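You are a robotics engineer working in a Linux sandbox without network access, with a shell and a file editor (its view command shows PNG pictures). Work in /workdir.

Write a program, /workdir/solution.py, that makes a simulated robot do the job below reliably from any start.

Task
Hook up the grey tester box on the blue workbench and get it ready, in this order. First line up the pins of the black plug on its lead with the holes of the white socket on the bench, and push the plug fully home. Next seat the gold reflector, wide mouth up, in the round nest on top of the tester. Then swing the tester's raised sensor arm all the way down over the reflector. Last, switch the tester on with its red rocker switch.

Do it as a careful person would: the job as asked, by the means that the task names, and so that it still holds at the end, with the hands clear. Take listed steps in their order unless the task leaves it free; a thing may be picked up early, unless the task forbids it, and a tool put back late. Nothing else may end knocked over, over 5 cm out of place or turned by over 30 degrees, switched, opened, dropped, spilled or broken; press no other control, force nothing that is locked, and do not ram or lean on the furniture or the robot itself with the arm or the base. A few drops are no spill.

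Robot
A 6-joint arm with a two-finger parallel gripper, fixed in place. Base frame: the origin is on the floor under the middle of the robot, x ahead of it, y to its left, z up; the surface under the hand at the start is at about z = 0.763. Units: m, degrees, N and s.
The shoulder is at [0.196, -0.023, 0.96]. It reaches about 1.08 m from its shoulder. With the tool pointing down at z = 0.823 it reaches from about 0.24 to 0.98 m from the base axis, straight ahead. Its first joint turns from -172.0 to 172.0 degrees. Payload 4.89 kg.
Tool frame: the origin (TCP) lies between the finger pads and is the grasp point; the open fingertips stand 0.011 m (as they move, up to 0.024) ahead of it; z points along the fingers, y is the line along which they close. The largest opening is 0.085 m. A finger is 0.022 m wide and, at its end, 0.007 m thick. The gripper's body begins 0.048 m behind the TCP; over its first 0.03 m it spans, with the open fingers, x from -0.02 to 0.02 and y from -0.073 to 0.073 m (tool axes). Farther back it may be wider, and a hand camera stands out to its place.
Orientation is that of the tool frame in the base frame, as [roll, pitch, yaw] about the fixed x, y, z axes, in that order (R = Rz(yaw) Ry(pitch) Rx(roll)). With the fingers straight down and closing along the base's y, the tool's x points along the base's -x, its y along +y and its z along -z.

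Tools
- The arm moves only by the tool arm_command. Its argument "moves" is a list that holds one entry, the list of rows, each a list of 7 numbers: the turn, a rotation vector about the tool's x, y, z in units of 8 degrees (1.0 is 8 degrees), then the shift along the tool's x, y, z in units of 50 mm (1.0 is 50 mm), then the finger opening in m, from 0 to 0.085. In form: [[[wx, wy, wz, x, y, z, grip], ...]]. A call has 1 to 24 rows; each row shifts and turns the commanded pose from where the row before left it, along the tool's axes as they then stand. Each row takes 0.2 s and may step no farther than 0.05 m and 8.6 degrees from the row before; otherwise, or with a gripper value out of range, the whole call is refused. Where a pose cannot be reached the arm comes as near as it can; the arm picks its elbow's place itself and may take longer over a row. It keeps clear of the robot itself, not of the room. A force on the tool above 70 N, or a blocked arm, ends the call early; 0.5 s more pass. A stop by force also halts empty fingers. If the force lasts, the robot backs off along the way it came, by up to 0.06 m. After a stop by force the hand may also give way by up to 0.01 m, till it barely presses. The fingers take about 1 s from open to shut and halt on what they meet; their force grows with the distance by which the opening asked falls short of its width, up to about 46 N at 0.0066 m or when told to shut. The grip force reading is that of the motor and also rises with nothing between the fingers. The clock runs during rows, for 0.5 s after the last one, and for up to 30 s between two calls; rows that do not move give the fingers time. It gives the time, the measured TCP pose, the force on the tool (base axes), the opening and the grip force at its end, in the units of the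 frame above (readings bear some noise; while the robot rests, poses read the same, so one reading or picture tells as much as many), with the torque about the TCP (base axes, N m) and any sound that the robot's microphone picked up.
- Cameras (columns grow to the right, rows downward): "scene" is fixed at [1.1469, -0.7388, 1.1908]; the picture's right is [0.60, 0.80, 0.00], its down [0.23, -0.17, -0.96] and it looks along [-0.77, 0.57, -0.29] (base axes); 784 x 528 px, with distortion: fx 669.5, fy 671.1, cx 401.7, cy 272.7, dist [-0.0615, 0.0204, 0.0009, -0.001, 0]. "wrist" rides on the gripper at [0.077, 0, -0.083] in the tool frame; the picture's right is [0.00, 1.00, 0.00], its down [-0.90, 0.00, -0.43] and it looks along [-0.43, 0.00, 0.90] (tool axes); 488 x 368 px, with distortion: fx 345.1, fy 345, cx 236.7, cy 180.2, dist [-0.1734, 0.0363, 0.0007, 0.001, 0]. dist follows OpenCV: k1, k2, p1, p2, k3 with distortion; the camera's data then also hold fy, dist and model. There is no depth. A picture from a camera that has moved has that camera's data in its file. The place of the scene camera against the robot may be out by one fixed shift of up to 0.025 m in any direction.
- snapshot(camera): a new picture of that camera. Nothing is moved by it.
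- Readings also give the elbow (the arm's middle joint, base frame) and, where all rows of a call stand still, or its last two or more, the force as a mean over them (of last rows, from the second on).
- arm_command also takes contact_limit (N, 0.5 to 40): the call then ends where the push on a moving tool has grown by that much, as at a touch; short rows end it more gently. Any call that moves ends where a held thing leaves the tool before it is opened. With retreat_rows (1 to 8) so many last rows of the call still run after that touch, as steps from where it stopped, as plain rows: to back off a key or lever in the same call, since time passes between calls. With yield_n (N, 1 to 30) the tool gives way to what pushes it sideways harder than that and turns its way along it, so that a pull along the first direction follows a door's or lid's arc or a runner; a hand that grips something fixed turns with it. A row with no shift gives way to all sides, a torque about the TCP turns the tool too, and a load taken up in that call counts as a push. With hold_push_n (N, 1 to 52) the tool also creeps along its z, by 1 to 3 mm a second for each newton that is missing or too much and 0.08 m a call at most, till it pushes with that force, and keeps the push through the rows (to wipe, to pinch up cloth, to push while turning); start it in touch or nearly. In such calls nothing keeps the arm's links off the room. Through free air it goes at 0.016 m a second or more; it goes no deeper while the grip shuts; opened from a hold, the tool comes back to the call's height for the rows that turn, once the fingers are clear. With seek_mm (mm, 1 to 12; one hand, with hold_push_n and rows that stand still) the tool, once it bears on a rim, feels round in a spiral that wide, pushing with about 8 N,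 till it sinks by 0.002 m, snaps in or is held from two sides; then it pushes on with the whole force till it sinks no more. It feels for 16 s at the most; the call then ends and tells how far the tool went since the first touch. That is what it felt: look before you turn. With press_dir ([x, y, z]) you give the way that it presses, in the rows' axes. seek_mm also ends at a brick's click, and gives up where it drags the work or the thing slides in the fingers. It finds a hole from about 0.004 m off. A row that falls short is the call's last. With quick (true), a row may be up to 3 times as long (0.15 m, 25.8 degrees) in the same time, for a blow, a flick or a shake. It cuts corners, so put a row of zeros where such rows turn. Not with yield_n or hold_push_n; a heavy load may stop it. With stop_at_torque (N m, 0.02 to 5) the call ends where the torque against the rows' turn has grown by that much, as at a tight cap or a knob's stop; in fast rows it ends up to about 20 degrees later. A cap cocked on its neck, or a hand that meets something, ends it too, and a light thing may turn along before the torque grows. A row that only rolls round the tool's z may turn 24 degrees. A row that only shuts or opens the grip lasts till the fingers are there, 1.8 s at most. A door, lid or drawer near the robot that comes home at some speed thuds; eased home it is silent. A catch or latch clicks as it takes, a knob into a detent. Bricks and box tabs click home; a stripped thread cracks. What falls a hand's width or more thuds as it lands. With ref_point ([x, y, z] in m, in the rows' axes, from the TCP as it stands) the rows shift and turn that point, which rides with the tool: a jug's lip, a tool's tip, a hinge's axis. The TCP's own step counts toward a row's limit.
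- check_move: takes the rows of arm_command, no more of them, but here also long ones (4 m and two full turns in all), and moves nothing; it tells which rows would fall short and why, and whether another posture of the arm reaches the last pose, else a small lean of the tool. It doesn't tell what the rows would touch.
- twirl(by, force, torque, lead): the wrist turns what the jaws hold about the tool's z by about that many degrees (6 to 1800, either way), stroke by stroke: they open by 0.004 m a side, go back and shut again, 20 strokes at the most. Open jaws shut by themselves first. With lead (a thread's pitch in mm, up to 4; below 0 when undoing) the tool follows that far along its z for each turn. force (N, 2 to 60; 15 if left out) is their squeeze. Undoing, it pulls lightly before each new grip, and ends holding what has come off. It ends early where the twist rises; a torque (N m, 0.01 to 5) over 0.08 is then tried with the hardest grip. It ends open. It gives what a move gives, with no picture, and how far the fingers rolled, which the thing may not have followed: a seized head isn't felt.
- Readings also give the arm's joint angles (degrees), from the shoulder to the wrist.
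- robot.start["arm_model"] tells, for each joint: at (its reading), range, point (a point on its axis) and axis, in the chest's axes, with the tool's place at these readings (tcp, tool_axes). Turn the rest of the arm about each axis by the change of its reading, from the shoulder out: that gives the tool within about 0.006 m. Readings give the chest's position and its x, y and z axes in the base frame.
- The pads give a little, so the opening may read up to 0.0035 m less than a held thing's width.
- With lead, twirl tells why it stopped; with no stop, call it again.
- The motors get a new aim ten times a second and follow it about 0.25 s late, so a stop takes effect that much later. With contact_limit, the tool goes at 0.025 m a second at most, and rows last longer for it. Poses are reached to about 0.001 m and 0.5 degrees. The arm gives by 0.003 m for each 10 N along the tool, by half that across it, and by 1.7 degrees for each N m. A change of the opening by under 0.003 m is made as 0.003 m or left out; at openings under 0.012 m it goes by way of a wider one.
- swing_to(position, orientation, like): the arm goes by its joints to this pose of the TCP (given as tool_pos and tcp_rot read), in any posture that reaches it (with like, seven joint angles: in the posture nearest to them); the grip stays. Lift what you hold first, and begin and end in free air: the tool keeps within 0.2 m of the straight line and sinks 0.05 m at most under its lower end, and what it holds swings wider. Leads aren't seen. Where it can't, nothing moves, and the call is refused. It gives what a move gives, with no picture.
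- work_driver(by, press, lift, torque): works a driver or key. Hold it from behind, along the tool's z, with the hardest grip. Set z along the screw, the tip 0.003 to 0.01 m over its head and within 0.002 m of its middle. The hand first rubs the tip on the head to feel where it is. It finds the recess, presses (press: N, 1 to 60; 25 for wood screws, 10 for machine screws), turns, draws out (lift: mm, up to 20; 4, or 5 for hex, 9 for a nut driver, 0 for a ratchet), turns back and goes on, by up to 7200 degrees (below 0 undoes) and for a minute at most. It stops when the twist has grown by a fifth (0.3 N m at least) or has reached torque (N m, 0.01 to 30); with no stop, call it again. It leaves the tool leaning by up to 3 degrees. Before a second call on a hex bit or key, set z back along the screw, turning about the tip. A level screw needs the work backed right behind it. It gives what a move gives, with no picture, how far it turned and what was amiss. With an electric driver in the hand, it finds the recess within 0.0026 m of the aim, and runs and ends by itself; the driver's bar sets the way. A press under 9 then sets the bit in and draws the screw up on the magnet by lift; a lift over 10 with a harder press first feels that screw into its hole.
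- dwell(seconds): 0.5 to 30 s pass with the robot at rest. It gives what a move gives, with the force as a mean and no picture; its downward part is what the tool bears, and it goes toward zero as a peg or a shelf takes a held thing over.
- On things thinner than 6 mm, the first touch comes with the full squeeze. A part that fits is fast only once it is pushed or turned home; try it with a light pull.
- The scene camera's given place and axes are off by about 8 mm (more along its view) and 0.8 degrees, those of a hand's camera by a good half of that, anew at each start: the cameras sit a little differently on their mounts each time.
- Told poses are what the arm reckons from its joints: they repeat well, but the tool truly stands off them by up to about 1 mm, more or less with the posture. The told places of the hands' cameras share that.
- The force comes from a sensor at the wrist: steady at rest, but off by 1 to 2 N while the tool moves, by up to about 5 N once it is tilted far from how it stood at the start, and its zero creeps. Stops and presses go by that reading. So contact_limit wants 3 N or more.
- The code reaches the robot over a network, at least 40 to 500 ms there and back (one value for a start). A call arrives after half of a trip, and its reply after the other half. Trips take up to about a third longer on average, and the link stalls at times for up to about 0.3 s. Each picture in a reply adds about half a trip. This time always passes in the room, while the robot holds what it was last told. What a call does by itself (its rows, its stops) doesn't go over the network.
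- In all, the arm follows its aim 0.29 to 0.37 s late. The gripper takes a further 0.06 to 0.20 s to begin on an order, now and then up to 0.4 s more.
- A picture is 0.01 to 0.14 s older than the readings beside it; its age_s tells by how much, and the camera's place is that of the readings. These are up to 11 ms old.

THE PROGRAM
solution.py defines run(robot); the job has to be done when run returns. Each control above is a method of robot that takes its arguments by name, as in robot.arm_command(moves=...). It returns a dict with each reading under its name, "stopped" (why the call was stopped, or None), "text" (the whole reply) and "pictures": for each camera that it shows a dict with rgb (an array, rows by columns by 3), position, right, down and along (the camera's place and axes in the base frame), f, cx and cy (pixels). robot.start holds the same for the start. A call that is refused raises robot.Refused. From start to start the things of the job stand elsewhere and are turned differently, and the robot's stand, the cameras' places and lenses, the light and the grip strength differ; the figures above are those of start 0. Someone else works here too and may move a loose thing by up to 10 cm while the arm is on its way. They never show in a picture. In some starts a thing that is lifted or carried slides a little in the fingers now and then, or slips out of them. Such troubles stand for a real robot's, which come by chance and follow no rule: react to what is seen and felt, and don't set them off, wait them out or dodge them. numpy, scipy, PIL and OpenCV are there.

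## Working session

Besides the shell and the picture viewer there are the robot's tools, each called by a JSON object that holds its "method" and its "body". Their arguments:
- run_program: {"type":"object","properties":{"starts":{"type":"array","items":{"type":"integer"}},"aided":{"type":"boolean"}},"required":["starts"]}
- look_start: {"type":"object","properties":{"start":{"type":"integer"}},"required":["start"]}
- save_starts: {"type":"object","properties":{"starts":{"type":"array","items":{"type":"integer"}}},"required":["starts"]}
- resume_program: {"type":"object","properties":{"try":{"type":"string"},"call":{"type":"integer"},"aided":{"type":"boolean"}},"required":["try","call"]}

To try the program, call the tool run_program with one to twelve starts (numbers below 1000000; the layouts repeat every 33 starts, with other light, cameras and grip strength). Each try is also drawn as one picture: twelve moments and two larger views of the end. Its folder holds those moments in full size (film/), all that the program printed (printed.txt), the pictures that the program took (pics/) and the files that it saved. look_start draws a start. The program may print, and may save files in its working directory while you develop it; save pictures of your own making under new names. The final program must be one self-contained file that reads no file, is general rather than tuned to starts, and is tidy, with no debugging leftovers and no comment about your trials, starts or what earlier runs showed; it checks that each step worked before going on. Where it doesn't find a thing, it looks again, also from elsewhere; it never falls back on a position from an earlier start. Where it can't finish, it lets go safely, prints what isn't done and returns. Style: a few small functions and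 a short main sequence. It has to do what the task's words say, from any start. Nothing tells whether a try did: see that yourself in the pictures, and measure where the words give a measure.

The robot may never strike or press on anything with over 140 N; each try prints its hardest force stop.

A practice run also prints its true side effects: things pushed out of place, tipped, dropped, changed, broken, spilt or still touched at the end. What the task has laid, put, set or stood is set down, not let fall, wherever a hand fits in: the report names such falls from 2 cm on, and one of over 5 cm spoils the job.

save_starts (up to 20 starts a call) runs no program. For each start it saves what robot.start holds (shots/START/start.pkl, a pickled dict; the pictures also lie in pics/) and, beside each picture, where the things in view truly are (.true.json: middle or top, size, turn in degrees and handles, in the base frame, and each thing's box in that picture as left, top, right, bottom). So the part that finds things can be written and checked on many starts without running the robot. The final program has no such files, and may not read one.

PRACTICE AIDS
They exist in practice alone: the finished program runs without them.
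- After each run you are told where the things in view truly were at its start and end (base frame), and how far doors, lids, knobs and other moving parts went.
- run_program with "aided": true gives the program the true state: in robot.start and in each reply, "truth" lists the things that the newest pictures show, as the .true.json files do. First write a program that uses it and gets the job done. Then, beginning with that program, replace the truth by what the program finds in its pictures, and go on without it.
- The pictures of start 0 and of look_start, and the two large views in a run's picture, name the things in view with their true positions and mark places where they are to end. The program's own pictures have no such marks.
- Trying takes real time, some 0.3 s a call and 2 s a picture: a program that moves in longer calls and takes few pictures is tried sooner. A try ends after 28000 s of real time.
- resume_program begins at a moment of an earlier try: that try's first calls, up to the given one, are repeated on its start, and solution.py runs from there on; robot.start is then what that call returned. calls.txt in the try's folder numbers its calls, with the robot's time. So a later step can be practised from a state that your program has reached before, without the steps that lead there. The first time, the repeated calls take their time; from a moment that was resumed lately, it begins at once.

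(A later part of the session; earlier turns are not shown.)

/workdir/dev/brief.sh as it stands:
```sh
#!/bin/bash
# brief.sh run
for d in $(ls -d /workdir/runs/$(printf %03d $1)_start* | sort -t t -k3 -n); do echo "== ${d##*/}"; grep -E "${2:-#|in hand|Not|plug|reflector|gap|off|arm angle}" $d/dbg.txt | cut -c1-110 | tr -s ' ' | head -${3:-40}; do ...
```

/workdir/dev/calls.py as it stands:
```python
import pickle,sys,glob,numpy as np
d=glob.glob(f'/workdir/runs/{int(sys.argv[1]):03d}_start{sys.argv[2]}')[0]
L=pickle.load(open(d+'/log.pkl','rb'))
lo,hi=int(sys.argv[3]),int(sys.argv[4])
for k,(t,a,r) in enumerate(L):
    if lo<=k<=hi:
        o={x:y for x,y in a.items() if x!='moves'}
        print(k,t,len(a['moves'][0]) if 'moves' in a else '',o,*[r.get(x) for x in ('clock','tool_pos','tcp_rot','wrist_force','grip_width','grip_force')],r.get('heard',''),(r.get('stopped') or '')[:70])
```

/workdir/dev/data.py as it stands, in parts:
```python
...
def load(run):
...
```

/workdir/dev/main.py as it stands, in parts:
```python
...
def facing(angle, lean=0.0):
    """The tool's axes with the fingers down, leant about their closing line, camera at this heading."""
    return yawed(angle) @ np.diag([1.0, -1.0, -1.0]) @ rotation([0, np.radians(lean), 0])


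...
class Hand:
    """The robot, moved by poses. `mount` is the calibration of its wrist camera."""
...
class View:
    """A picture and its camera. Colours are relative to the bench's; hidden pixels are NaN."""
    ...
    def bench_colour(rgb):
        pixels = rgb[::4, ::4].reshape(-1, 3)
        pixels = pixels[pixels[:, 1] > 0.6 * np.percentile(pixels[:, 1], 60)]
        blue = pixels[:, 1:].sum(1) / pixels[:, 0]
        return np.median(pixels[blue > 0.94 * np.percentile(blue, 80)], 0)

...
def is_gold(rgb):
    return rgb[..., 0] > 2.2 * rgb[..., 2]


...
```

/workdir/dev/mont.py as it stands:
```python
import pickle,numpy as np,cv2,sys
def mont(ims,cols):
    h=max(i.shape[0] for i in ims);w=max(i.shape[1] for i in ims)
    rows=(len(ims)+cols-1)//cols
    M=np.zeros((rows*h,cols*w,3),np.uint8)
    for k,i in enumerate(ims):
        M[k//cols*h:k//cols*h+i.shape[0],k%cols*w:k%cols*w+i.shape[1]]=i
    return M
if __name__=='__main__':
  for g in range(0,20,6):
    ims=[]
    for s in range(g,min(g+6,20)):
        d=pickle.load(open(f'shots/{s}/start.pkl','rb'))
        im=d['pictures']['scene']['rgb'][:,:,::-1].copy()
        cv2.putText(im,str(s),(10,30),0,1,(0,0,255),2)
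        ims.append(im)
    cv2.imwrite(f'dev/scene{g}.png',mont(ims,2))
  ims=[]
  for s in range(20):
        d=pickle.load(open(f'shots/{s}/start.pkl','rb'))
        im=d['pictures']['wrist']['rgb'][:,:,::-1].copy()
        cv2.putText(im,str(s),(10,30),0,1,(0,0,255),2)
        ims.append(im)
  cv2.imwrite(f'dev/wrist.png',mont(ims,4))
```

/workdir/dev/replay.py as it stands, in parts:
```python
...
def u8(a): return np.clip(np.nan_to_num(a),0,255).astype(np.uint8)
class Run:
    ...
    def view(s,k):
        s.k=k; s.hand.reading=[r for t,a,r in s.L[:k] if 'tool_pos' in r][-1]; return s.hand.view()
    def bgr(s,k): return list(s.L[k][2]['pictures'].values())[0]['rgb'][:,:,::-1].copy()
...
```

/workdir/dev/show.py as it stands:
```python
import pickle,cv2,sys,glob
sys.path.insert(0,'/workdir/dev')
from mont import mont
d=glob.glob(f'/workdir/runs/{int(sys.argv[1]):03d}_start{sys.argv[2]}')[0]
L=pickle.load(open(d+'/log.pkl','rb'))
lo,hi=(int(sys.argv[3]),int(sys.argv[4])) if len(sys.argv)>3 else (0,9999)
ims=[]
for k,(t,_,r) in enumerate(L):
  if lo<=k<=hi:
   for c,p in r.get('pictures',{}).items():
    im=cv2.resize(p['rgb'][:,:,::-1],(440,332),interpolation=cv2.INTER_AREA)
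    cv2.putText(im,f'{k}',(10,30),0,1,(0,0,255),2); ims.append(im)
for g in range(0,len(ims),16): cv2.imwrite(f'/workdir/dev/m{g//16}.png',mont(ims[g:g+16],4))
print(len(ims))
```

{"method": "run_program", "body": {"starts": [43,44,45,46,47,48]}}

```text
start 43: the program ran to its end; ended at 337 s after 183 calls; force stops 0; side effects: none; picture: runs/013_start43/film.png
truly, at the start (base frame, m): tester plug middle [0.582, -0.322, 0.793], turned -170.0 degrees; socket middle [0.807, -0.212, 0.8], turned 42.0 degrees; gold reflector middle [0.253, -0.525, 0.792], turned 138.0 degrees; tester nest top [0.515, -0.553, 0.814], turned 42.0 degrees; sensor arm middle [0.486, -0.416, 0.921], turned to 120.0 degrees (shut 0.0, open 120.0); power switch middle [0.611, -0.547, 0.819], turned to -12.0 degrees (shut -12.0, open 12.0); tester lead middle [0.576, -0.349, 0.779]
truly, at the end (base frame, m): tester plug middle [0.807, -0.212, 0.817], turned 42.0 degrees; socket middle [0.807, -0.212, 0.8], turned 42.0 degrees; gold reflector middle [0.516, -0.555, 0.837], turned 127.0 degrees; tester nest top [0.515, -0.553, 0.814], turned 42.0 degrees; sensor arm middle [0.52, -0.532, 0.921], turned to -0.0 degrees (shut 0.0, open 120.0); power switch middle [0.612, -0.548, 0.819], turned to 12.0 degrees (shut -12.0, open 12.0); test button middle [0.642, -0.52, 0.818], slid to -0.0 (shut 0.0, open 0.003); ink pad middle [0.706, -0.631, 0.777], turned 42.0 degrees; tester lead middle [0.676, -0.306, 0.789]; count button middle [0.828, -0.518, 0.808], slid to -0.0 (shut 0.0, open 0.003); frosted lens middle [0.398, -0.658, 0.774], turned 42.0 degrees; reset button middle [0.855, -0.494, 0.808], slid to -0.0 (shut 0.0, open 0.003); rubber stamp middle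 [0.827, -0.617, 0.808], turned 42.0 degrees; black lens tray middle [0.37, -0.623, 0.778], turned 39.0 degrees; frosted lens middle [0.342, -0.589, 0.774], turned 42.0 degrees; bagged clear lens middle [0.491, -0.841, 0.783], turned 127.0 degrees
truly, parts that move: sensor arm turns from 0 (shut) to 120 (open) degrees: 120 at the start, -0 to 120 on the way, -0 at the end; power switch turns from -12 (shut) to 12 (open) degrees: -12 at the start, -12 to 12 on the way, 12 at the end; test button slides from 0 (shut) to 3 (open) mm: -0 at the start, -0 to -0 on the way, -0 at the end; count button slides from 0 (shut) to 3 (open) mm: -0 at the start, -0 to -0 on the way, -0 at the end; reset button slides from 0 (shut) to 3 (open) mm: -0 at the start, -0 to -0 on the way, -0 at the end; bench scale tare button slides from 0 (shut) to 2 (open) mm: -0 at the start, -0 to -0 on the way, -0 at the end

start 44: the program ran to its end; ended at 292 s after 147 calls; force stops 0; side effects: none; picture: runs/013_start44/film.png
truly, at the start (base frame, m): tester plug middle [0.698, -0.226, 0.789], turned 45.0 degrees; socket middle [0.826, -0.079, 0.796], turned 47.0 degrees; gold reflector middle [0.347, -0.139, 0.788], turned -129.0 degrees; tester nest top [0.566, -0.445, 0.81], turned 47.0 degrees; sensor arm middle [0.524, -0.311, 0.918], turned to 120.0 degrees (shut 0.0, open 120.0); power switch middle [0.66, -0.43, 0.815], turned to -12.0 degrees (shut -12.0, open 12.0); frosted lens middle [0.397, -0.497, 0.77], turned 47.0 degrees; black lens tray middle [0.427, -0.527, 0.774], turned 44.0 degrees; reflector middle [0.313, -0.6, 0.792], turned -141.0 degrees; frosted lens middle [0.459, -0.56, 0.77], turned 47.0 degrees; reflector middle [0.374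, -0.663, 0.792], turned -177.0 degrees; reflector middle [0.252, -0.67, 0.792], turned -117.0 degrees; grey work tray middle [0.288, -0.699, 0.78], turned 49.0 degrees
truly, at the end (base frame, m): tester plug middle [0.826, -0.079, 0.813], turned 47.0 degrees; socket middle [0.826, -0.079, 0.796], turned 47.0 degrees; gold reflector middle [0.565, -0.444, 0.833], turned -88.0 degrees; tester nest top [0.566, -0.445, 0.81], turned 47.0 degrees; sensor arm middle [0.569, -0.423, 0.918], turned to -0.0 degrees (shut 0.0, open 120.0); power switch middle [0.661, -0.431, 0.815], turned to 12.0 degrees (shut -12.0, open 12.0); test button middle [0.69, -0.4, 0.814], slid to -0.0 (shut 0.0, open 0.003); ink pad middle [0.763, -0.505, 0.773], turned 47.0 degrees; tester lead middle [0.702, -0.181, 0.786]; count button middle [0.874, -0.381, 0.804], slid to -0.0 (shut 0.0, open 0.003); frosted lens middle [0.459, -0.56, 0.77], turned 47.0 degrees; rubber stamp middle [0.882, -0.48, 0.804], turned 47.0 degrees; black lens tray middle [0.427, -0.527, 0.774], turned 44.0 degrees; frosted lens middle [0.397, -0.497, 0.77], turned 47.0 degrees; reflector middle [0.313, -0.6, 0.792], turned -141.0 degrees; bench scale middle [0.994, -0.236, 0.774], turned 43.0 degrees
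truly, parts that move: sensor arm turns from 0 (shut) to 120 (open) degrees: 120 at the start, -0 to 120 on the way, -0 at the end; power switch turns from -12 (shut) to 12 (open) degrees: -12 at the start, -12 to 12 on the way, 12 at the end; test button slides from 0 (shut) to 3 (open) mm: -0 at the start, -0 to -0 on the way, -0 at the end; count button slides from 0 (shut) to 3 (open) mm: -0 at the start, -0 to -0 on the way, -0 at the end; reset button slides from 0 (shut) to 3 (open) mm: -0 at the start, -0 to -0 on the way, -0 at the end; bench scale tare button slides from 0 (shut) to 2 (open) mm: -0 at the start, -0 to -0 on the way, -0 at the end

start 45: the program ran to its end; ended at 274 s after 163 calls; force stops 0; side effects: none; picture: runs/013_start45/film.png
truly, at the start (base frame, m): tester plug middle [0.646, -0.307, 0.785], turned 95.0 degrees; socket middle [0.826, -0.207, 0.791], turned 43.0 degrees; gold reflector middle [0.305, -0.278, 0.784], turned -47.0 degrees; tester nest top [0.541, -0.554, 0.805], turned 43.0 degrees; sensor arm middle [0.509, -0.419, 0.913], turned to 120.0 degrees (shut 0.0, open 120.0); power switch middle [0.637, -0.547, 0.811], turned to -12.0 degrees (shut -12.0, open 12.0)
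truly, at the end (base frame, m): tester plug middle [0.826, -0.207, 0.808], turned 43.0 degrees; socket middle [0.826, -0.207, 0.791], turned 43.0 degrees; gold reflector middle [0.29, -0.242, 0.785], turned -21.0 degrees; tester nest top [0.541, -0.554, 0.805], turned 43.0 degrees; sensor arm middle [0.509, -0.419, 0.913], turned to 120.0 degrees (shut 0.0, open 120.0); power switch middle [0.637, -0.547, 0.811], turned to -12.0 degrees (shut -12.0, open 12.0)
truly, parts that move: sensor arm turns from 0 (shut) to 120 (open) degrees: 120 at the start, 120 to 120 on the way, 120 at the end; power switch turns from -12 (shut) to 12 (open) degrees: -12 at the start, -12 to -12 on the way, -12 at the end; test button slides from 0 (shut) to 3 (open) mm: -0 at the start, -0 to -0 on the way, -0 at the end; count button slides from 0 (shut) to 3 (open) mm: -0 at the start, -0 to -0 on the way, -0 at the end; reset button slides from 0 (shut) to 3 (open) mm: -0 at the start, -0 to -0 on the way, -0 at the end; bench scale tare button slides from 0 (shut) to 2 (open) mm: -0 at the start, -0 to -0 on the way, -0 at the end

start 46: the program ran to its end; ended at 286 s after 161 calls; force stops 0; side effects: none; picture: runs/013_start46/film.png
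truly, at the start (base frame, m): tester plug middle [0.765, -0.247, 0.786], turned -21.0 degrees; socket middle [0.87, -0.071, 0.793], turned 51.0 degrees; gold reflector middle [0.3, -0.26, 0.785], turned 117.0 degrees; tester nest top [0.636, -0.454, 0.807], turned 51.0 degrees; sensor arm middle [0.585, -0.323, 0.915], turned to 120.0 degrees (shut 0.0, open 120.0); power switch middle [0.729, -0.433, 0.812], turned to -12.0 degrees (shut -12.0, open 12.0); reflector middle [0.393, -0.626, 0.789], turned -137.0 degrees; frosted lens middle [0.471, -0.517, 0.767], turned 51.0 degrees; reflector middle [0.338, -0.699, 0.789], turned -113.0 degrees; black lens tray middle [0.503, -0.546, 0.771], turned 48.0 degrees; reflector middle [0.459, -0.684, 0.789], turned -174.0 degrees; grey work tray middle [0.375, -0.725, 0.777], turned 53.0 degrees; reflector middle [0.285, -0.767, 0.789], turned 114.0 degrees; frosted lens middle [0.536, -0.576, 0.767], turned 51.0 degrees; reflector middle [0.41, -0.749, 0.789], turned 80.0 degrees
truly, at the end (base frame, m): tester plug middle [0.87, -0.071, 0.81], turned 51.0 degrees; socket middle [0.87, -0.071, 0.793], turned 51.0 degrees; gold reflector middle [0.322, -0.29, 0.787], turned 54.0 degrees; tester nest top [0.636, -0.454, 0.807], turned 51.0 degrees; sensor arm middle [0.585, -0.323, 0.915], turned to 120.0 degrees (shut 0.0, open 120.0); power switch middle [0.729, -0.433, 0.812], turned to -12.0 degrees (shut -12.0, open 12.0); frosted lens middle [0.471, -0.517, 0.767], turned 51.0 degrees; black lens tray middle [0.503, -0.546, 0.771], turned 48.0 degrees; reflector middle [0.393, -0.626, 0.789], turned -137.0 degrees; frosted lens middle [0.536, -0.576, 0.767], turned 51.0 degrees
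truly, parts that move: sensor arm turns from 0 (shut) to 120 (open) degrees: 120 at the start, 120 to 120 on the way, 120 at the end; power switch turns from -12 (shut) to 12 (open) degrees: -12 at the start, -12 to -12 on the way, -12 at the end; test button slides from 0 (shut) to 3 (open) mm: -0 at the start, -0 to -0 on the way, -0 at the end; count button slides from 0 (shut) to 3 (open) mm: -0 at the start, -0 to -0 on the way, -0 at the end; reset button slides from 0 (shut) to 3 (open) mm: -0 at the start, -0 to -0 on the way, -0 at the end; bench scale tare button slides from 0 (shut) to 2 (open) mm: -0 at the start, -0 to -0 on the way, -0 at the end

start 47: the program ran to its end; ended at 319 s after 145 calls; force stops 0; side effects: none; picture: runs/013_start47/film.png
truly, at the start (base frame, m): tester plug middle [0.758, -0.354, 0.788], turned -142.0 degrees; socket middle [0.864, -0.182, 0.794], turned 41.0 degrees; gold reflector middle [0.372, -0.206, 0.787], turned -80.0 degrees; tester nest top [0.566, -0.517, 0.808], turned 41.0 degrees; sensor arm middle [0.539, -0.38, 0.916], turned to 120.0 degrees (shut 0.0, open 120.0); power switch middle [0.661, -0.513, 0.814], turned to -12.0 degrees (shut -12.0, open 12.0); tester lead middle [0.735, -0.304, 0.777]
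truly, at the end (base frame, m): tester plug middle [0.864, -0.182, 0.811], turned 41.0 degrees; socket middle [0.864, -0.182, 0.794], turned 41.0 degrees; gold reflector middle [0.566, -0.518, 0.832], turned 147.0 degrees; tester nest top [0.566, -0.517, 0.808], turned 41.0 degrees; sensor arm middle [0.571, -0.496, 0.916], turned to -0.0 degrees (shut 0.0, open 120.0); power switch middle [0.662, -0.515, 0.814], turned to 12.0 degrees (shut -12.0, open 12.0); test button middle [0.694, -0.487, 0.812], slid to -0.0 (shut 0.0, open 0.003); ink pad middle [0.755, -0.599, 0.771], turned 41.0 degrees; tester lead middle [0.729, -0.267, 0.788]; count button middle [0.879, -0.488, 0.802], slid to -0.0 (shut 0.0, open 0.003); reset button middle [0.907, -0.464, 0.802], slid to -0.0 (shut 0.0, open 0.003); rubber stamp middle [0.876, -0.587, 0.802], turned 41.0 degrees; black lens tray middle [0.419, -0.584, 0.772], turned 38.0 degrees; bench scale middle [1.014, -0.356, 0.772], turned 37.0 degrees
truly, parts that move: sensor arm turns from 0 (shut) to 120 (open) degrees: 120 at the start, -0 to 120 on the way, -0 at the end; power switch turns from -12 (shut) to 12 (open) degrees: -12 at the start, -12 to 12 on the way, 12 at the end; test button slides from 0 (shut) to 3 (open) mm: -0 at the start, -0 to -0 on the way, -0 at the end; count button slides from 0 (shut) to 3 (open) mm: -0 at the start, -0 to -0 on the way, -0 at the end; reset button slides from 0 (shut) to 3 (open) mm: -0 at the start, -0 to -0 on the way, -0 at the end; bench scale tare button slides from 0 (shut) to 2 (open) mm: -0 at the start, -0 to -0 on the way, -0 at the end

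start 48: the program ran to its end; ended at 332 s after 182 calls; force stops 0; side effects: none; picture: runs/013_start48/film.png
truly, at the start (base frame, m): tester plug middle [0.785, -0.266, 0.775], turned 56.0 degrees; socket middle [0.826, -0.111, 0.782], turned 50.0 degrees; gold reflector middle [0.249, -0.29, 0.774], turned -116.0 degrees; tester nest top [0.583, -0.489, 0.796], turned 50.0 degrees; sensor arm middle [0.535, -0.357, 0.903], turned to 120.0 degrees (shut 0.0, open 120.0); power switch middle [0.677, -0.47, 0.801], turned to -12.0 degrees (shut -12.0, open 12.0); tester lead middle [0.688, -0.273, 0.763]
truly, at the end (base frame, m): tester plug middle [0.826, -0.111, 0.798], turned 50.0 degrees; socket middle [0.826, -0.111, 0.782], turned 50.0 degrees; gold reflector middle [0.582, -0.489, 0.819], turned 46.0 degrees; tester nest top [0.583, -0.489, 0.796], turned 50.0 degrees; sensor arm middle [0.585, -0.467, 0.903], turned to -0.0 degrees (shut 0.0, open 120.0); power switch middle [0.678, -0.471, 0.801], turned to 12.0 degrees (shut -12.0, open 12.0); test button middle [0.704, -0.438, 0.8], slid to -0.0 (shut 0.0, open 0.003); ink pad middle [0.782, -0.54, 0.759], turned 50.0 degrees; tester lead middle [0.707, -0.222, 0.77]; count button middle [0.888, -0.411, 0.79], slid to -0.0 (shut 0.0, open 0.003); frosted lens middle [0.481, -0.608, 0.756], turned 50.0 degrees; reset button middle [0.911, -0.383, 0.79], slid to -0.0 (shut 0.0, open 0.003); rubber stamp middle [0.9, -0.509, 0.789], turned 50.0 degrees; black lens tray middle [0.448, -0.578, 0.759], turned 47.0 degrees; frosted lens middle [0.417, -0.548, 0.756], turned 50.0 degrees; bagged clear lens middle [0.598, -0.777, 0.765], turned 135.0 degrees
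truly, parts that move: sensor arm turns from 0 (shut) to 120 (open) degrees: 120 at the start, -0 to 120 on the way, -0 at the end; power switch turns from -12 (shut) to 12 (open) degrees: -12 at the start, -12 to 12 on the way, 12 at the end; test button slides from 0 (shut) to 3 (open) mm: -0 at the start, -0 to -0 on the way, -0 at the end; count button slides from 0 (shut) to 3 (open) mm: -0 at the start, -0 to -0 on the way, -0 at the end; reset button slides from 0 (shut) to 3 (open) mm: -0 at the start, -0 to -0 on the way, -0 at the end; bench scale tare button slides from 0 (shut) to 2 (open) mm: -0 at the start, -0 to -0 on the way, -0 at the end
```

```bash
cd /workdir; dev/brief.sh 13 "#|in hand|Not|recheck|gap|off|touch|set|plug|reflector|grip|width" 50
```

```text
== 013_start43
 33 plug [ 0.5807 -0.3168 0.8008] -170.0 32.7 0.78 3.83
 33 grip 148 -148 1.6 (0, 0, 0.016, 0)
 36 recheck [0.5 0.1 0.2] 0.82
 38 width 0.0361
 39 #39 INJECTED: a held thing left the tool at row 7 of 24, width 0.0000
 50 plug [ 0.6174 -0.2961 0.8015] 161.7 8.5 0.8 4.51
 50 grip 120 -120 0.9 (0, 0, 0.009, 0)
 53 recheck [ 0.3 0.2 -0.1] 0.85
 55 width 0.0361
 57 in hand [-0.4 0.1 8.5] [0.1 2.6 0.9] 0.86
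 59 touch [-0.2 -0. -1.1]
 67 gap [0.1 0.1 0. ] 0.9 1.4
 77 reflector [ 0.2518 -0.5242 0.8151] 1.7 0.88
 77 grip 0.1 (330, 0)
 81 recheck [ 0.3 -0.4 2.1] 0.82
 83 width 0.0743
 84 #84 INJECTED: a held thing left the tool at row 3 of 24, width 0.0660
 95 reflector [ 0.2997 -0.4903 0.8046] 57.6 0.66
 95 grip 8.7 (0, -35)
 99 recheck [ 0.7 -0.3 2.5] 0.67
101 width 0.0729
103 in hand [-4.8 -0. -1.2] 0.3 0.83
105 set [0.2 0.2 8.6]
107 in hand [-6.6 0. 33.3] 51.9 0.48
109 set [ 0.1 -0.8 -8.4]
117 off [1.7 0.4 0.7] 1.0 0.23
126 reflector [ 0.5283 -0.5467 0.8624] 35.7 0.57
126 grip 4.2 (30, -20)
130 recheck [-1. -0.4 -0.6] 0.79
132 width 0.0743
134 in hand [ 6.4 -0. -9. ] 1.6 0.78
136 set [-0.3 1.2 11.9]
138 in hand [ 5.9 0. -8.7] 0.1 0.79
140 set [-1. 0.4 10. ]
142 in hand [ 5.6 -0. -7.5] 0.7 0.79
144 set [-0.9 -0. 6.8]
154 off [-0.6 -1.6 -0.6] 0.9 0.75
== 013_start44
 37 plug [ 0.6985 -0.227 0.799 ] 44.3 4.0 0.93 5.97
 37 grip -2 2 0.9 (0, 0, 0.009, 0)
 40 recheck [-0.1 -0. -0.1] 0.96
 42 width 0.036
 43 #43 INJECTED: a held thing left the tool at row 8 of 15, width 0.0000
 54 plug [ 0.6964 -0.2498 0.7989] 31.6 3.5 0.9 6.12
 54 grip -15 15 0.9 (0, 0, 0.009, 0)
 57 recheck [-0.2 0. 0.1] 0.98
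 59 width 0.036
 61 in hand [-1.6 -0.2 9.5] [-0.1 -1.5 -0.7] 0.95
 63 touch [ 0. 0.1 -1. ]
 71 gap [ 0.4 -0.2 -0.6] 0.91 1.2
 81 reflector [ 0.3461 -0.1388 0.8122] 1.1 0.92
 81 grip 0.0 (0, 0)
 85 recheck [ 0.5 -0.5 1.6] 0.7
 87 width 0.0737
 88 #88 INJECTED: a held thing left the tool at row 17 of 24, width 0.0661
 99 reflector [ 0.4065 -0.3927 0.8125] 1.1 0.89
 99 grip 0.0 (0, 0)
103 recheck [ 0.1 -0.2 1.1] 0.88
105 width 0.0745
107 in hand [-0.1 0. -5.8] 1.2 0.93
110 set [-1. 0. -0.8]
118 off [-0.1 1.5 -0.1] 1.0 0.63
== 013_start45
 31 plug [ 0.6462 -0.3074 0.7933] 95.6 0.5 0.94 6.5
 31 grip 53 -53 0.9 (0, 0, 0.009, 0)
 34 recheck [-0.1 -0.1 0.2] 0.96
 36 width 0.0359
 37 #37 INJECTED: a held thing left the tool at row 11 of 16, width 0.0000
 48 plug [ 0.646 -0.2878 0.7933] 102.3 2.5 0.91 6.55
 48 grip 59 -59 0.9 (0, 0, 0.009, 0)
 51 recheck [-0.1 -0. 0.1] 0.95
 53 width 0.0359
 55 in hand [-0.4 0.1 9.3] [-0.3 -3.4 0.5] 0.93
 57 touch [ 0.6 -0.3 -6.3]
 65 gap [-0.2 -0. -0.4] 0.88 0.4
 75 reflector [ 0.3051 -0.2783 0.8063] 0.5 0.94
 75 grip 0.0 (0, 0)
 79 recheck [ 0. -0.1 2. ] 0.64
 81 width 0.0737
 82 #82 INJECTED: a held thing left the tool at row 3 of 24, width 0.0659
 93 reflector [ 0.2805 -0.2241 0.7964] 58.0 0.61
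 93 grip 9.3 (180, 35)
 96 recheck [-0.1 0.7 0.9] 0.62
108 reflector [ 0.2805 -0.224 0.7962] 58.3 0.61
108 grip 9.3 (180, 35)
111 recheck [0. 0.7 1. ] 0.6
123 reflector [ 0.2805 -0.2242 0.7966] 58.1 0.62
123 grip 9.3 (180, 35)
126 recheck [0.2 0.7 0.7] 0.63
138 reflector [ 0.2806 -0.2242 0.7965] 58.4 0.62
138 grip 9.4 (180, 35)
141 recheck [-0. 0.6 0.7] 0.63
153 reflector [ 0.2806 -0.2241 0.7964] 58.1 0.62
153 grip 9.3 (180, 35)
156 recheck [-0.1 0.6 0.7] 0.63
159 Not done: the reflector is not seated
== 013_start46
 29 plug [ 0.7645 -0.2478 0.7969] -20.7 3.0 0.92 5.24
 29 grip -72 72 1.4 (180, 0, 0.009, 0)
 32 recheck [0.2 0.3 0.1] 0.94
 34 width 0.036
 35 #35 INJECTED: a held thing left the tool at row 4 of 16, width 0.0000
 46 plug [ 0.769 -0.2391 0.7974] -16.7 3.4 0.87 5.41
 46 grip -68 68 1.4 (180, 0, 0.009, 0)
 49 recheck [ 0. -0. -0.2] 0.95
 51 width 0.0363
 53 in hand [ 0.3 -0.2 9.5] [-0.1 -0.1 -0.5] 0.89
 55 touch [-0.2 -0.4 -6.4]
 63 gap [-0.2 0.1 0.2] 0.92 0.4
 73 reflector [ 0.3006 -0.2605 0.8098] 0.8 0.87
 73 grip 0.0 (0, 0)
 77 recheck [-0.1 -0.1 1.1] 0.74
 79 width 0.0739
 80 #80 INJECTED: a held thing left the tool at row 10 of 24, width 0.0660
 91 reflector [ 0.3097 -0.2745 0.7993] 58.3 0.76
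 91 grip 9.3 (180, 35)
 94 recheck [-1. 1.3 1.4] 0.84
106 reflector [ 0.3097 -0.2747 0.7993] 58.3 0.77
106 grip 9.3 (180, 35)
109 recheck [-1.1 1.4 1.4] 0.86
121 reflector [ 0.3098 -0.2743 0.7995] 58.3 0.77
121 grip 9.3 (180, 35)
124 recheck [-0.9 1.4 1.1] 0.82
136 reflector [ 0.3098 -0.2743 0.7998] 58.5 0.76
136 grip 9.4 (180, 35)
139 recheck [-1.2 1.4 1. ] 0.87
151 reflector [ 0.3098 -0.2744 0.7995] 58.2 0.76
151 grip 9.3 (180, 35)
154 recheck [-1.2 1.2 1.1] 0.83
157 Not done: the reflector is not seated
== 013_start47
 33 plug [ 0.7578 -0.3553 0.7973] -141.9 0.5 0.89 6.46
 33 grip -182 182 1.4 (180, 0, 0.009, 0)
 36 recheck [-0.2 0. 0.2] 0.96
 38 width 0.0359
 39 #39 INJECTED: a held thing left the tool at row 17 of 24, width 0.0481
 51 plug [ 0.7136 -0.3744 0.7976] 169.0 2.4 0.92 6.7
 51 grip -232 232 1.4 (180, 0, 0.009, 0)
 54 recheck [-0.1 0.1 -0.4] 0.88
 56 width 0.0359
 59 in hand [-0.1 -0.1 9. ] [ 0.1 -0.1 -0.7] 0.89
 61 touch [ 0. 0.4 -6.3]
 69 gap [ 0.2 0. -0.4] 0.9 0.4
 79 reflector [ 0.3719 -0.2064 0.8099] 1.1 0.91
 79 grip 0.0 (0, 0)
 83 recheck [-0.2 0.3 1.2] 0.71
 85 width 0.0728
 86 #86 INJECTED: a held thing left the tool at row 3 of 24, width 0.0663
 97 reflector [ 0.3297 -0.1857 0.8104] 0.2 0.76
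 97 grip 0.0 (0, 0)
101 recheck [-0.2 -0.1 1.3] 0.82
103 width 0.0728
106 in hand [ 0.1 -0. -6.1] 1.1 0.89
108 set [-0.6 -0.4 0.4]
116 off [-0.6 0.2 -0.2] 1.3 0.75
== 013_start48
 35 plug [ 0.7853 -0.266 0.786 ] 56.1 1.9 0.91 6.18
 35 grip 7 -7 0.9 (0, 0, 0.009, 0)
 38 recheck [ 0.1 -0. -0.2] 0.97
 40 width 0.036
 41 #41 INJECTED: a held thing left the tool at row 5 of 14, width 0.0000
 52 plug [ 0.7918 -0.2554 0.7861] 60.3 0.4 0.9 6.37
 52 grip 11 -11 0.9 (0, 0, 0.009, 0)
 55 recheck [ 0.1 0.1 -0.4] 0.94
 57 width 0.036
 59 in hand [-2.5 -0. 12. ] [ 0.3 -4.4 0.1] 0.94
 61 touch [-0.3 0.2 -6.9]
 69 gap [ 0.4 -0.1 -0.7] 0.92 0.6
 79 reflector [ 0.2487 -0.2898 0.7985] 0.8 0.88
 79 grip 0.1 (330, 0)
 83 recheck [-0.2 -0.7 1.7] 0.73
 85 width 0.0744
 86 #86 INJECTED: a held thing left the tool at row 16 of 24, width 0.0660
 97 reflector [ 0.3269 -0.4389 0.7893] 57.3 0.73
 97 grip 8.6 (0, -35)
100 recheck [-0. 0.2 -0.3] 0.74
102 width 0.0732
106 in hand [-8.8 0. 3. ] 0.8 0.78
108 set [-0.8 -0.8 8. ]
110 in hand [-5.1 -0. -0. ] 0.5 0.73
112 set [0. 0.3 6.9]
114 in hand [-10.4 -0. 5.7] 1.3 0.76
116 set [-0.4 -0. 6.6]
126 off [0.7 0.2 1.2] 0.6 0.21
135 reflector [ 0.5831 -0.4735 0.8443] 33.5 0.7
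135 grip 27.4 (0, -35)
139 recheck [-0.3 -1.5 1.6] 0.5
141 width 0.0736
143 in hand [-0.8 -0. -3.3] 0.3 0.85
145 set [ 0.2 0.2 -1.6]
153 off [-0.8 0.2 -0.7] 1.1 0.68
```

```bash
cd /workdir/dev; python calls.py 13 45 93 101 | cut -c1-220; python calls.py 13 48 100 126 | cut -c1-220; python show.py 13 48 90 153
```

```text
93 snapshot  {'camera': 'wrist'} None None None None None None  
94 arm_command 1 {} 180.3 [0.3286, -0.1953, 1.0043] [-179.8, -0.2, 31.2] [-0.4, 0.5, -0.1] 0.085 0.1  
95 arm_command 15 {} 183.5 [0.2826, -0.2051, 0.8698] [179.9, 19.3, 100.6] [0.5, 0.5, 2.1] 0.085 0.0  
96 snapshot  {'camera': 'wrist'} None None None None None None  
97 arm_command 18 {'contact_limit': 6} 184.6 [0.2828, -0.205, 0.8689] [179.9, 19.3, 100.6] [0.4, 0.6, 1.8] 0.085 0.1  
98 arm_command 1 {} 185.6 [0.2828, -0.205, 0.8689] [179.9, 19.3, 100.6] [0.3, 0.5, 1.7] 0.085 0.0  
99 arm_command 6 {} 187.5 [0.279, -0.1858, 0.9253] [179.9, 19.3, 100.6] [0.3, 0.0, 1.2] 0.085 0.0  
100 arm_command 1 {} 188.5 [0.279, -0.1859, 0.9252] [179.9, 19.3, 100.6] [0.3, 0.1, 1.2] 0.085 0.0  
101 arm_command 7 {} 190.7 [0.2369, -0.0913, 1.1039] [-180.0, -0.1, 113.5] [0.2, 0.0, -0.4] 0.085 0.2  
100 snapshot  {'camera': 'wrist'} None None None None None None  
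101 arm_command 12 {'contact_limit': 6} 185.1 [0.3278, -0.4403, 0.7828] [-179.9, -22.5, -44.2] [1.7, 1.5, 0.4] 0.0848 0.0  
102 arm_command 1 {} 187.2 [0.3277, -0.4402, 0.7832] [-179.9, -22.5, -44.7] [1.7, 2.1, 0.9] 0.0732 48.6  
103 arm_command 24 {} 193.6 [0.3873, -0.451, 0.8674] [-180.0, 3.8, 80.8] [0.5, -0.6, 0.4] 0.0732 48.4  
104 arm_command 24 {} 199.1 [0.4935, -0.4689, 0.8671] [179.0, 34.7, -134.8] [0.6, 2.7, -0.2] 0.0724 45.4  
105 arm_command 6 {} 201.0 [0.5864, -0.4842, 0.8665] [179.1, 34.8, -134.8] [-0.1, 2.0, -0.6] 0.0724 45.2  
106 snapshot  {'camera': 'wrist'} None None None None None None  
107 arm_command 4 {} 202.9 [0.576, -0.4959, 0.8696] [179.9, 33.9, -134.4] [0.4, 2.7, -0.4] 0.0724 44.6  
108 arm_command 11 {'contact_limit': 4} 205.2 [0.5763, -0.4959, 0.8498] [179.9, 33.9, -134.4] [0.7, 2.4, 0.3] 0.0724 45.3  stopped in row 8: the force on the tool changed by as much as was aske
109 arm_command 3 {} 206.5 [0.5761, -0.4958, 0.8699] [179.9, 33.9, -134.4] [0.3, 2.1, 0.1] 0.0724 45.8  
110 snapshot  {'camera': 'wrist'} None None None None None None  
111 arm_command 2 {} 208.0 [0.5796, -0.4918, 0.8696] [179.4, 34.2, -134.7] [0.5, 1.9, -0.7] 0.0724 45.2  
112 arm_command 11 {'contact_limit': 4} 210.2 [0.5795, -0.4914, 0.8483] [179.4, 34.2, -134.7] [0.4, 2.7, 0.3] 0.0724 45.4  stopped in row 8: the force on the tool changed by as much as was aske
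113 arm_command 3 {} 211.5 [0.5795, -0.4911, 0.8693] [179.4, 34.2, -134.7] [-0.1, 2.5, -0.6] 0.0724 45.4  
114 snapshot  {'camera': 'wrist'} None None None None None None  
115 arm_command 3 {} 213.2 [0.5748, -0.4972, 0.8715] [179.4, 32.9, -134.7] [0.0, 2.1, -0.1] 0.0724 45.0  
116 arm_command 11 {'contact_limit': 4} 215.4 [0.5741, -0.4974, 0.85] [179.4, 32.9, -134.7] [0.6, 2.4, 0.5] 0.0724 45.5  stopped in row 8: the force on the tool changed by as much as was aske
117 arm_command 3 {} 216.8 [0.5741, -0.4973, 0.8711] [179.4, 32.9, -134.7] [0.8, 2.2, -0.8] 0.0724 44.6  
118 arm_command 24 {'contact_limit': 4} 218.9 [0.5742, -0.4974, 0.8498] [179.4, 32.9, -134.7] [0.5, 2.1, 0.6] 0.0724 45.0  stopped in row 8: the force on the tool changed by as much as was aske
119 arm_command 1 {} 220.2 [0.5741, -0.4974, 0.8497] [179.4, 32.9, -134.7] [0.1, 2.1, 0.2] 0.0848 0.1  
120 arm_command 5 {} 222.0 [0.5513, -0.5203, 0.8999] [179.4, 32.9, -134.7] [0.7, 2.1, -0.8] 0.0852 0.0  
121 arm_command 8 {} 224.3 [0.5362, -0.5135, 1.0324] [-179.9, 0.3, -153.2] [0.1, -0.6, 0.2] 0.0852 0.1  
122 snapshot  {'camera': 'wrist'} None None None None None None  
123 arm_command 12 {} 227.6 [0.5508, -0.4471, 1.0322] [180.0, 0.2, 126.5] [0.1, -0.7, 0.7] 0.0848 0.0  
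124 snapshot  {'camera': 'wrist'} None None None None None None  
125 arm_command 12 {} 230.9 [0.6175, -0.4505, 1.0324] [-179.6, 0.1, 47.2] [-0.1, -1.2, 0.4] 0.0852 0.2  
126 snapshot  {'camera': 'wrist'} None None None None None None  
20
```

View /workdir/dev/m0.png

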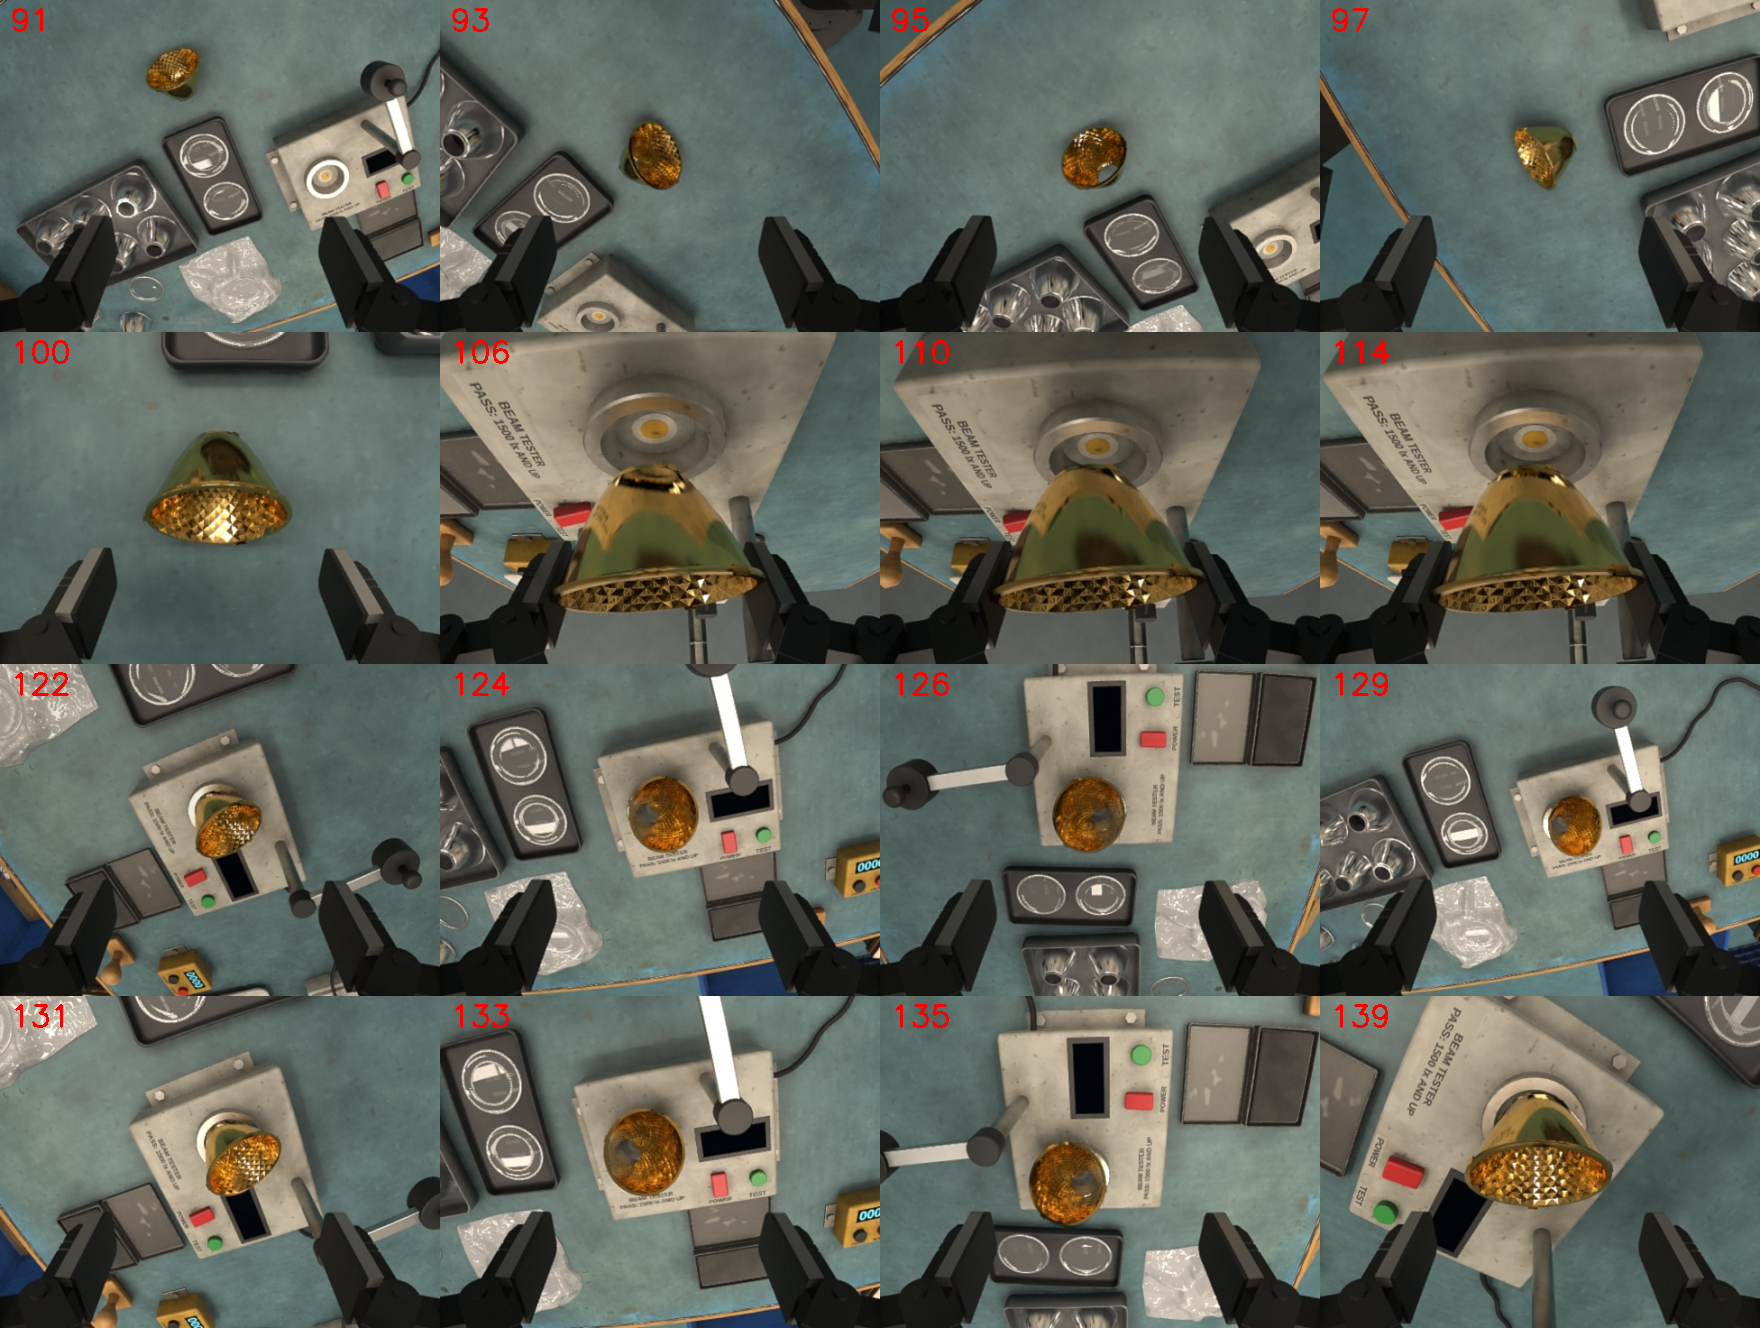

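```bash
cd /workdir/dev; python - <<'E'
from replay import *
for st,ks in((45,(95,97)),(46,(93,95))):
    R=Run(13,st)
    for k in ks: print(k,R.L[k][2]['text'][:900],'\n')
print(R.start['arm_model'])
E
grep -l check_move ../runs/*/calls.txt | head
```

```text
95 clock: 183.5
tool_pos: [0.2826, -0.2051, 0.8698]
tcp_rot: [179.9, 19.3, 100.6]
wrist_force: [0.5, 0.5, 2.1]
ft_torque: [-0.02, 0.09, -0.01]
grip_width: 0.085
grip_force: 0.0
joint angles: [-64.8, -21.7, 0.0, 159.1, 156.2, 94.7, 13.8]
elbow: [-0.0011, 0.145, 1.3551]
out of reach, approached as far as the arm can: row 12 (row 12: the arm would meet the robot's body; short by 0.005 m and 3.0 degrees)
joints allow a turn about the tool's z of: [160.0, -180.0]
chest position: [0.0001, 0.0001, 0.9602]
chest axes: [[1.0, 0.0, 0.0], [0.0, 1.0, 0.0], [0.0, 0.0, 1.0]] 

97 clock: 184.6
tool_pos: [0.2828, -0.205, 0.8689]
tcp_rot: [179.9, 19.3, 100.6]
wrist_force: [0.4, 0.6, 1.8]
ft_torque: [-0.04, 0.07, -0.01]
grip_width: 0.085
grip_force: 0.1
joint angles: [-64.8, -21.4, 0.0, 159.2, 156.5, 94.7, 13.9]
elbow: [0.0001, 0.1431, 1.3562]
out of reach, approached as far as the arm can: row 1 (row 1: the arm would meet the robot's body; short by 0.004 m and 1.0 degrees)
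joints allow a turn about the tool's z of: [160.0, -180.0]
chest position: [0.0001, 0.0001, 0.9602]
chest axes: [[1.0, 0.0, 0.0], [0.0, 1.0, 0.0], [0.0, 0.0, 1.0]] 

93 clock: 187.8
tool_pos: [0.2987, -0.26, 0.8478]
tcp_rot: [-179.7, 22.9, 126.8]
wrist_force: [-0.1, -0.3, 1.2]
ft_torque: [0.08, 0.04, 0.0]
grip_width: 0.0851
grip_force: 0.2
joint angles: [-76.1, -7.1, 0.0, 159.5, 173.8, 81.5, -21.3]
elbow: [0.0539, 0.053, 1.382]
out of reach, approached as far as the arm can: row 16 (row 16: the arm would meet the robot's body; short by 0.004 m and 2.0 degrees)
joints allow a turn about the tool's z of: [190.0, -150.0]
chest position: [0.0, -0.0, 0.9601]
chest axes: [[1.0, 0.0, 0.0], [0.0, 1.0, 0.0], [0.0, 0.0, 1.0]] 

95 clock: 189.2
tool_pos: [0.2999, -0.2607, 0.845]
tcp_rot: [-179.7, 22.9, 126.7]
wrist_force: [-0.6, 0.0, 0.7]
ft_torque: [0.01, -0.07, 0.02]
grip_width: 0.0851
grip_force: 0.1
joint angles: [-75.9, -5.8, 0.0, 159.5, 175.1, 81.6, -21.0]
elbow: [0.056, 0.044, 1.3832]
out of reach, approached as far as the arm can: row 2 (row 2: the arm would meet the robot's body; short by 0.005 m and 0.0 degrees)
joints allow a turn about the tool's z of: [190.0, -150.0]
chest position: [0.0, -0.0, 0.9601]
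chest axes: [[1.0, 0.0, 0.0], [0.0, 1.0, 0.0], [0.0, 0.0, 1.0]] 

{'at': [-79.92, 1.68, 0.0, 96.24, 97.92, 89.96, -79.93], 'range': [[-170.0, 170.0], [-95.0, 112.0], [0.0, 0.0], [2.0, 164.0], [-66.0, 273.0], [-170.0, 170.0], [-175.0, 175.0]], 'point': [[0.06, 0.0, 0.0], [0.1959, 0.0242, 0.0], [0.1959, 0.0242, 0.0], [0.0691, -0.0111, 0.4248], [0.1371, -0.3933, 0.3708], [0.2621, -0.3711, 0.3708], [0.2797, -0.4695, 0.2708]], 'axis': [[0.0, 0.0, 1.0], [0.9846, 0.1751, 0.0], [0.0, 0.0, 0.0], [0.9846, 0.1751, 0.0], [-0.9846, -0.1751, 0.0], [-0.1751, 0.9846, 0.0001], [0.0006, 0.0002, -1.0]], 'slides': [False, False, False, False, False, False, False], 'tcp': [0.2798, -0.4695, 0.1287], 'tool_axes': [[-1.0, -0.0002, -0.0006], [-0.0002, 1.0, 0.0002], [0.0006, 0.0002, -1.0]]}
```

```bash
cd /workdir; python - <<'E'
import pickle
L=pickle.load(open('runs/013_start45/log.pkl','rb'))
print({k:(v if k not in('text','pictures') else '..') for k,v in L[95][2].items()})
print(L[94][2].keys())
E
(cat dev/main.py; cat <<'E'

def run(robot):
    h=Hand(robot)
    for goal in [(np.array([0.5,-0.3,0.85]),facing(100)),(np.array([0.28,-0.22,0.79]),facing(100,-23)),(np.array([0.28,-0.22,0.79]),facing(100,23)),(np.array([1.1,-0.22,0.79]),facing(170))]:
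        rows=[[float(x) for x in r]+[0.085] for r in h.rows([goal])]
        r=robot.check_move(moves=[rows]); print({k:v for k,v in r.items()})
E
) > solution.py
```

```text
{'stopped': None, 'text': '..', 'clock': 183.5, 'tool_pos': [0.2826, -0.2051, 0.8698], 'tcp_rot': [179.9, 19.3, 100.6], 'wrist_force': [0.5, 0.5, 2.1], 'ft_torque': [-0.02, 0.09, -0.01], 'grip_width': 0.085, 'grip_force': 0.0, 'joint angles': [-64.8, -21.7, 0.0, 159.1, 156.2, 94.7, 13.8], 'elbow': [-0.0011, 0.145, 1.3551], 'out of reach, approached as far as the arm can': "row 12 (row 12: the arm would meet the robot's body; short by 0.005 m and 3.0 degrees)", "joints allow a turn about the tool's z of": [160.0, -180.0], 'chest position': [0.0001, 0.0001, 0.9602], 'chest axes': [[1.0, 0.0, 0.0], [0.0, 1.0, 0.0], [0.0, 0.0, 1.0]], 'pictures': '..'}
dict_keys(['stopped', 'text', 'clock', 'tool_pos', 'tcp_rot', 'wrist_force', 'mean force', 'ft_torque', 'grip_width', 'grip_force', 'joint angles', 'elbow', "joints allow a turn about the tool's z of", 'chest position', 'chest axes', 'pictures'])
```

{"method": "run_program", "body": {"starts": [0]}}

```text
start 0: the program ran to its end; ended at 0 s after 4 calls; force stops 0; side effects: none; picture: runs/014_start0/film.png
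truly, at the start (base frame, m): tester plug middle [0.703, -0.182, 0.787], turned 171.0 degrees; socket middle [0.806, -0.121, 0.794], turned 47.0 degrees; gold reflector middle [0.204, -0.296, 0.786], turned -47.0 degrees; tester nest top [0.545, -0.487, 0.808], turned 47.0 degrees; sensor arm middle [0.504, -0.353, 0.915], turned to 120.0 degrees (shut 0.0, open 120.0); power switch middle [0.64, -0.473, 0.813], turned to -12.0 degrees (shut -12.0, open 12.0); reflector middle [0.291, -0.642, 0.79], turned -141.0 degrees; reflector middle [0.231, -0.711, 0.79], turned -117.0 degrees; reflector middle [0.174, -0.775, 0.79], turned 110.0 degrees
truly, at the end (base frame, m): tester plug middle [0.703, -0.182, 0.787], turned 171.0 degrees; socket middle [0.806, -0.121, 0.794], turned 47.0 degrees; gold reflector middle [0.204, -0.296, 0.786], turned -47.0 degrees; tester nest top [0.545, -0.487, 0.808], turned 47.0 degrees; sensor arm middle [0.504, -0.353, 0.915], turned to 120.0 degrees (shut 0.0, open 120.0); power switch middle [0.64, -0.473, 0.813], turned to -12.0 degrees (shut -12.0, open 12.0); reflector middle [0.291, -0.642, 0.79], turned -141.0 degrees; reflector middle [0.231, -0.711, 0.79], turned -117.0 degrees; reflector middle [0.174, -0.775, 0.79], turned 110.0 degrees
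truly, parts that move: sensor arm turns from 0 (shut) to 120 (open) degrees: 120 at the start, 120 to 120 on the way, 120 at the end; power switch turns from -12 (shut) to 12 (open) degrees: -12 at the start, -12 to -12 on the way, -12 at the end
{'stopped': None, 'text': 'every row is in reach', 'every row is in reach': '', 'pictures': {}}
{'stopped': None, 'text': "would fall short: row 1 (row 1: the arm would meet the robot's body; short by 0.084 m and 14.0 degrees; another posture of the arm reaches the last pose)", 'would fall short': "row 1 (row 1: the arm would meet the robot's body; short by 0.084 m and 14.0 degrees; another posture of the arm reaches the last pose)", 'pictures': {}}
{'stopped': None, 'text': 'every row is in reach', 'every row is in reach': '', 'pictures': {}}
{'stopped': None, 'text': 'would fall short: row 1 (row 1: joint 3 at its end (1 is at the shoulder); short by 0.174 m and 1.0 degrees; no clear posture reaches the last pose from here)', 'would fall short': 'row 1 (row 1: joint 3 at its end (1 is at the shoulder); short by 0.174 m and 1.0 degrees; no clear posture reaches the last pose from here)', 'pictures': {}}
```

```bash
cd /workdir/dev; cat > t15.py <<'E'
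from replay import *
ims=[]
for run,st,ks in [(13,43,(103,107,134)),(13,48,(106,143,100)),(12,38,(71,)),(12,33,(67,)),(11,17,(71,)),(12,41,(71,))]:
    R=Run(run,st)
    for k in ks:
        v=R.view(k); im=R.bgr(k); r,g,b=np.moveaxis(v.rgb,-1,0)
        q=np.log(r/b); m=u8(np.dstack([q*0+128*is_gold(v.rgb),q*160,q*160]))
        raw=R.L[k][2]['pictures']['wrist']['rgb'].astype(np.float32)+8
        print(run,st,k,View.bench_colour(raw))
        ims+= [cv2.resize(x,(366,276)) for x in (im,m)]
cv2.imwrite('m0.png',mont(ims,4))
E
python t15.py
```

```text
13 43 103 [ 97. 124. 132.]
13 43 107 [ 95. 124. 134.]
13 43 134 [ 88. 115. 124.]
13 48 106 [101. 121. 117.]
13 48 143 [ 91. 110. 106.]
13 48 100 [100. 117. 113.]
12 38 71 [124. 145. 148.]
12 33 67 [ 87.5 102.  116. ]
11 17 71 [102. 126. 131.]
12 41 71 [ 99. 120. 117.]
```

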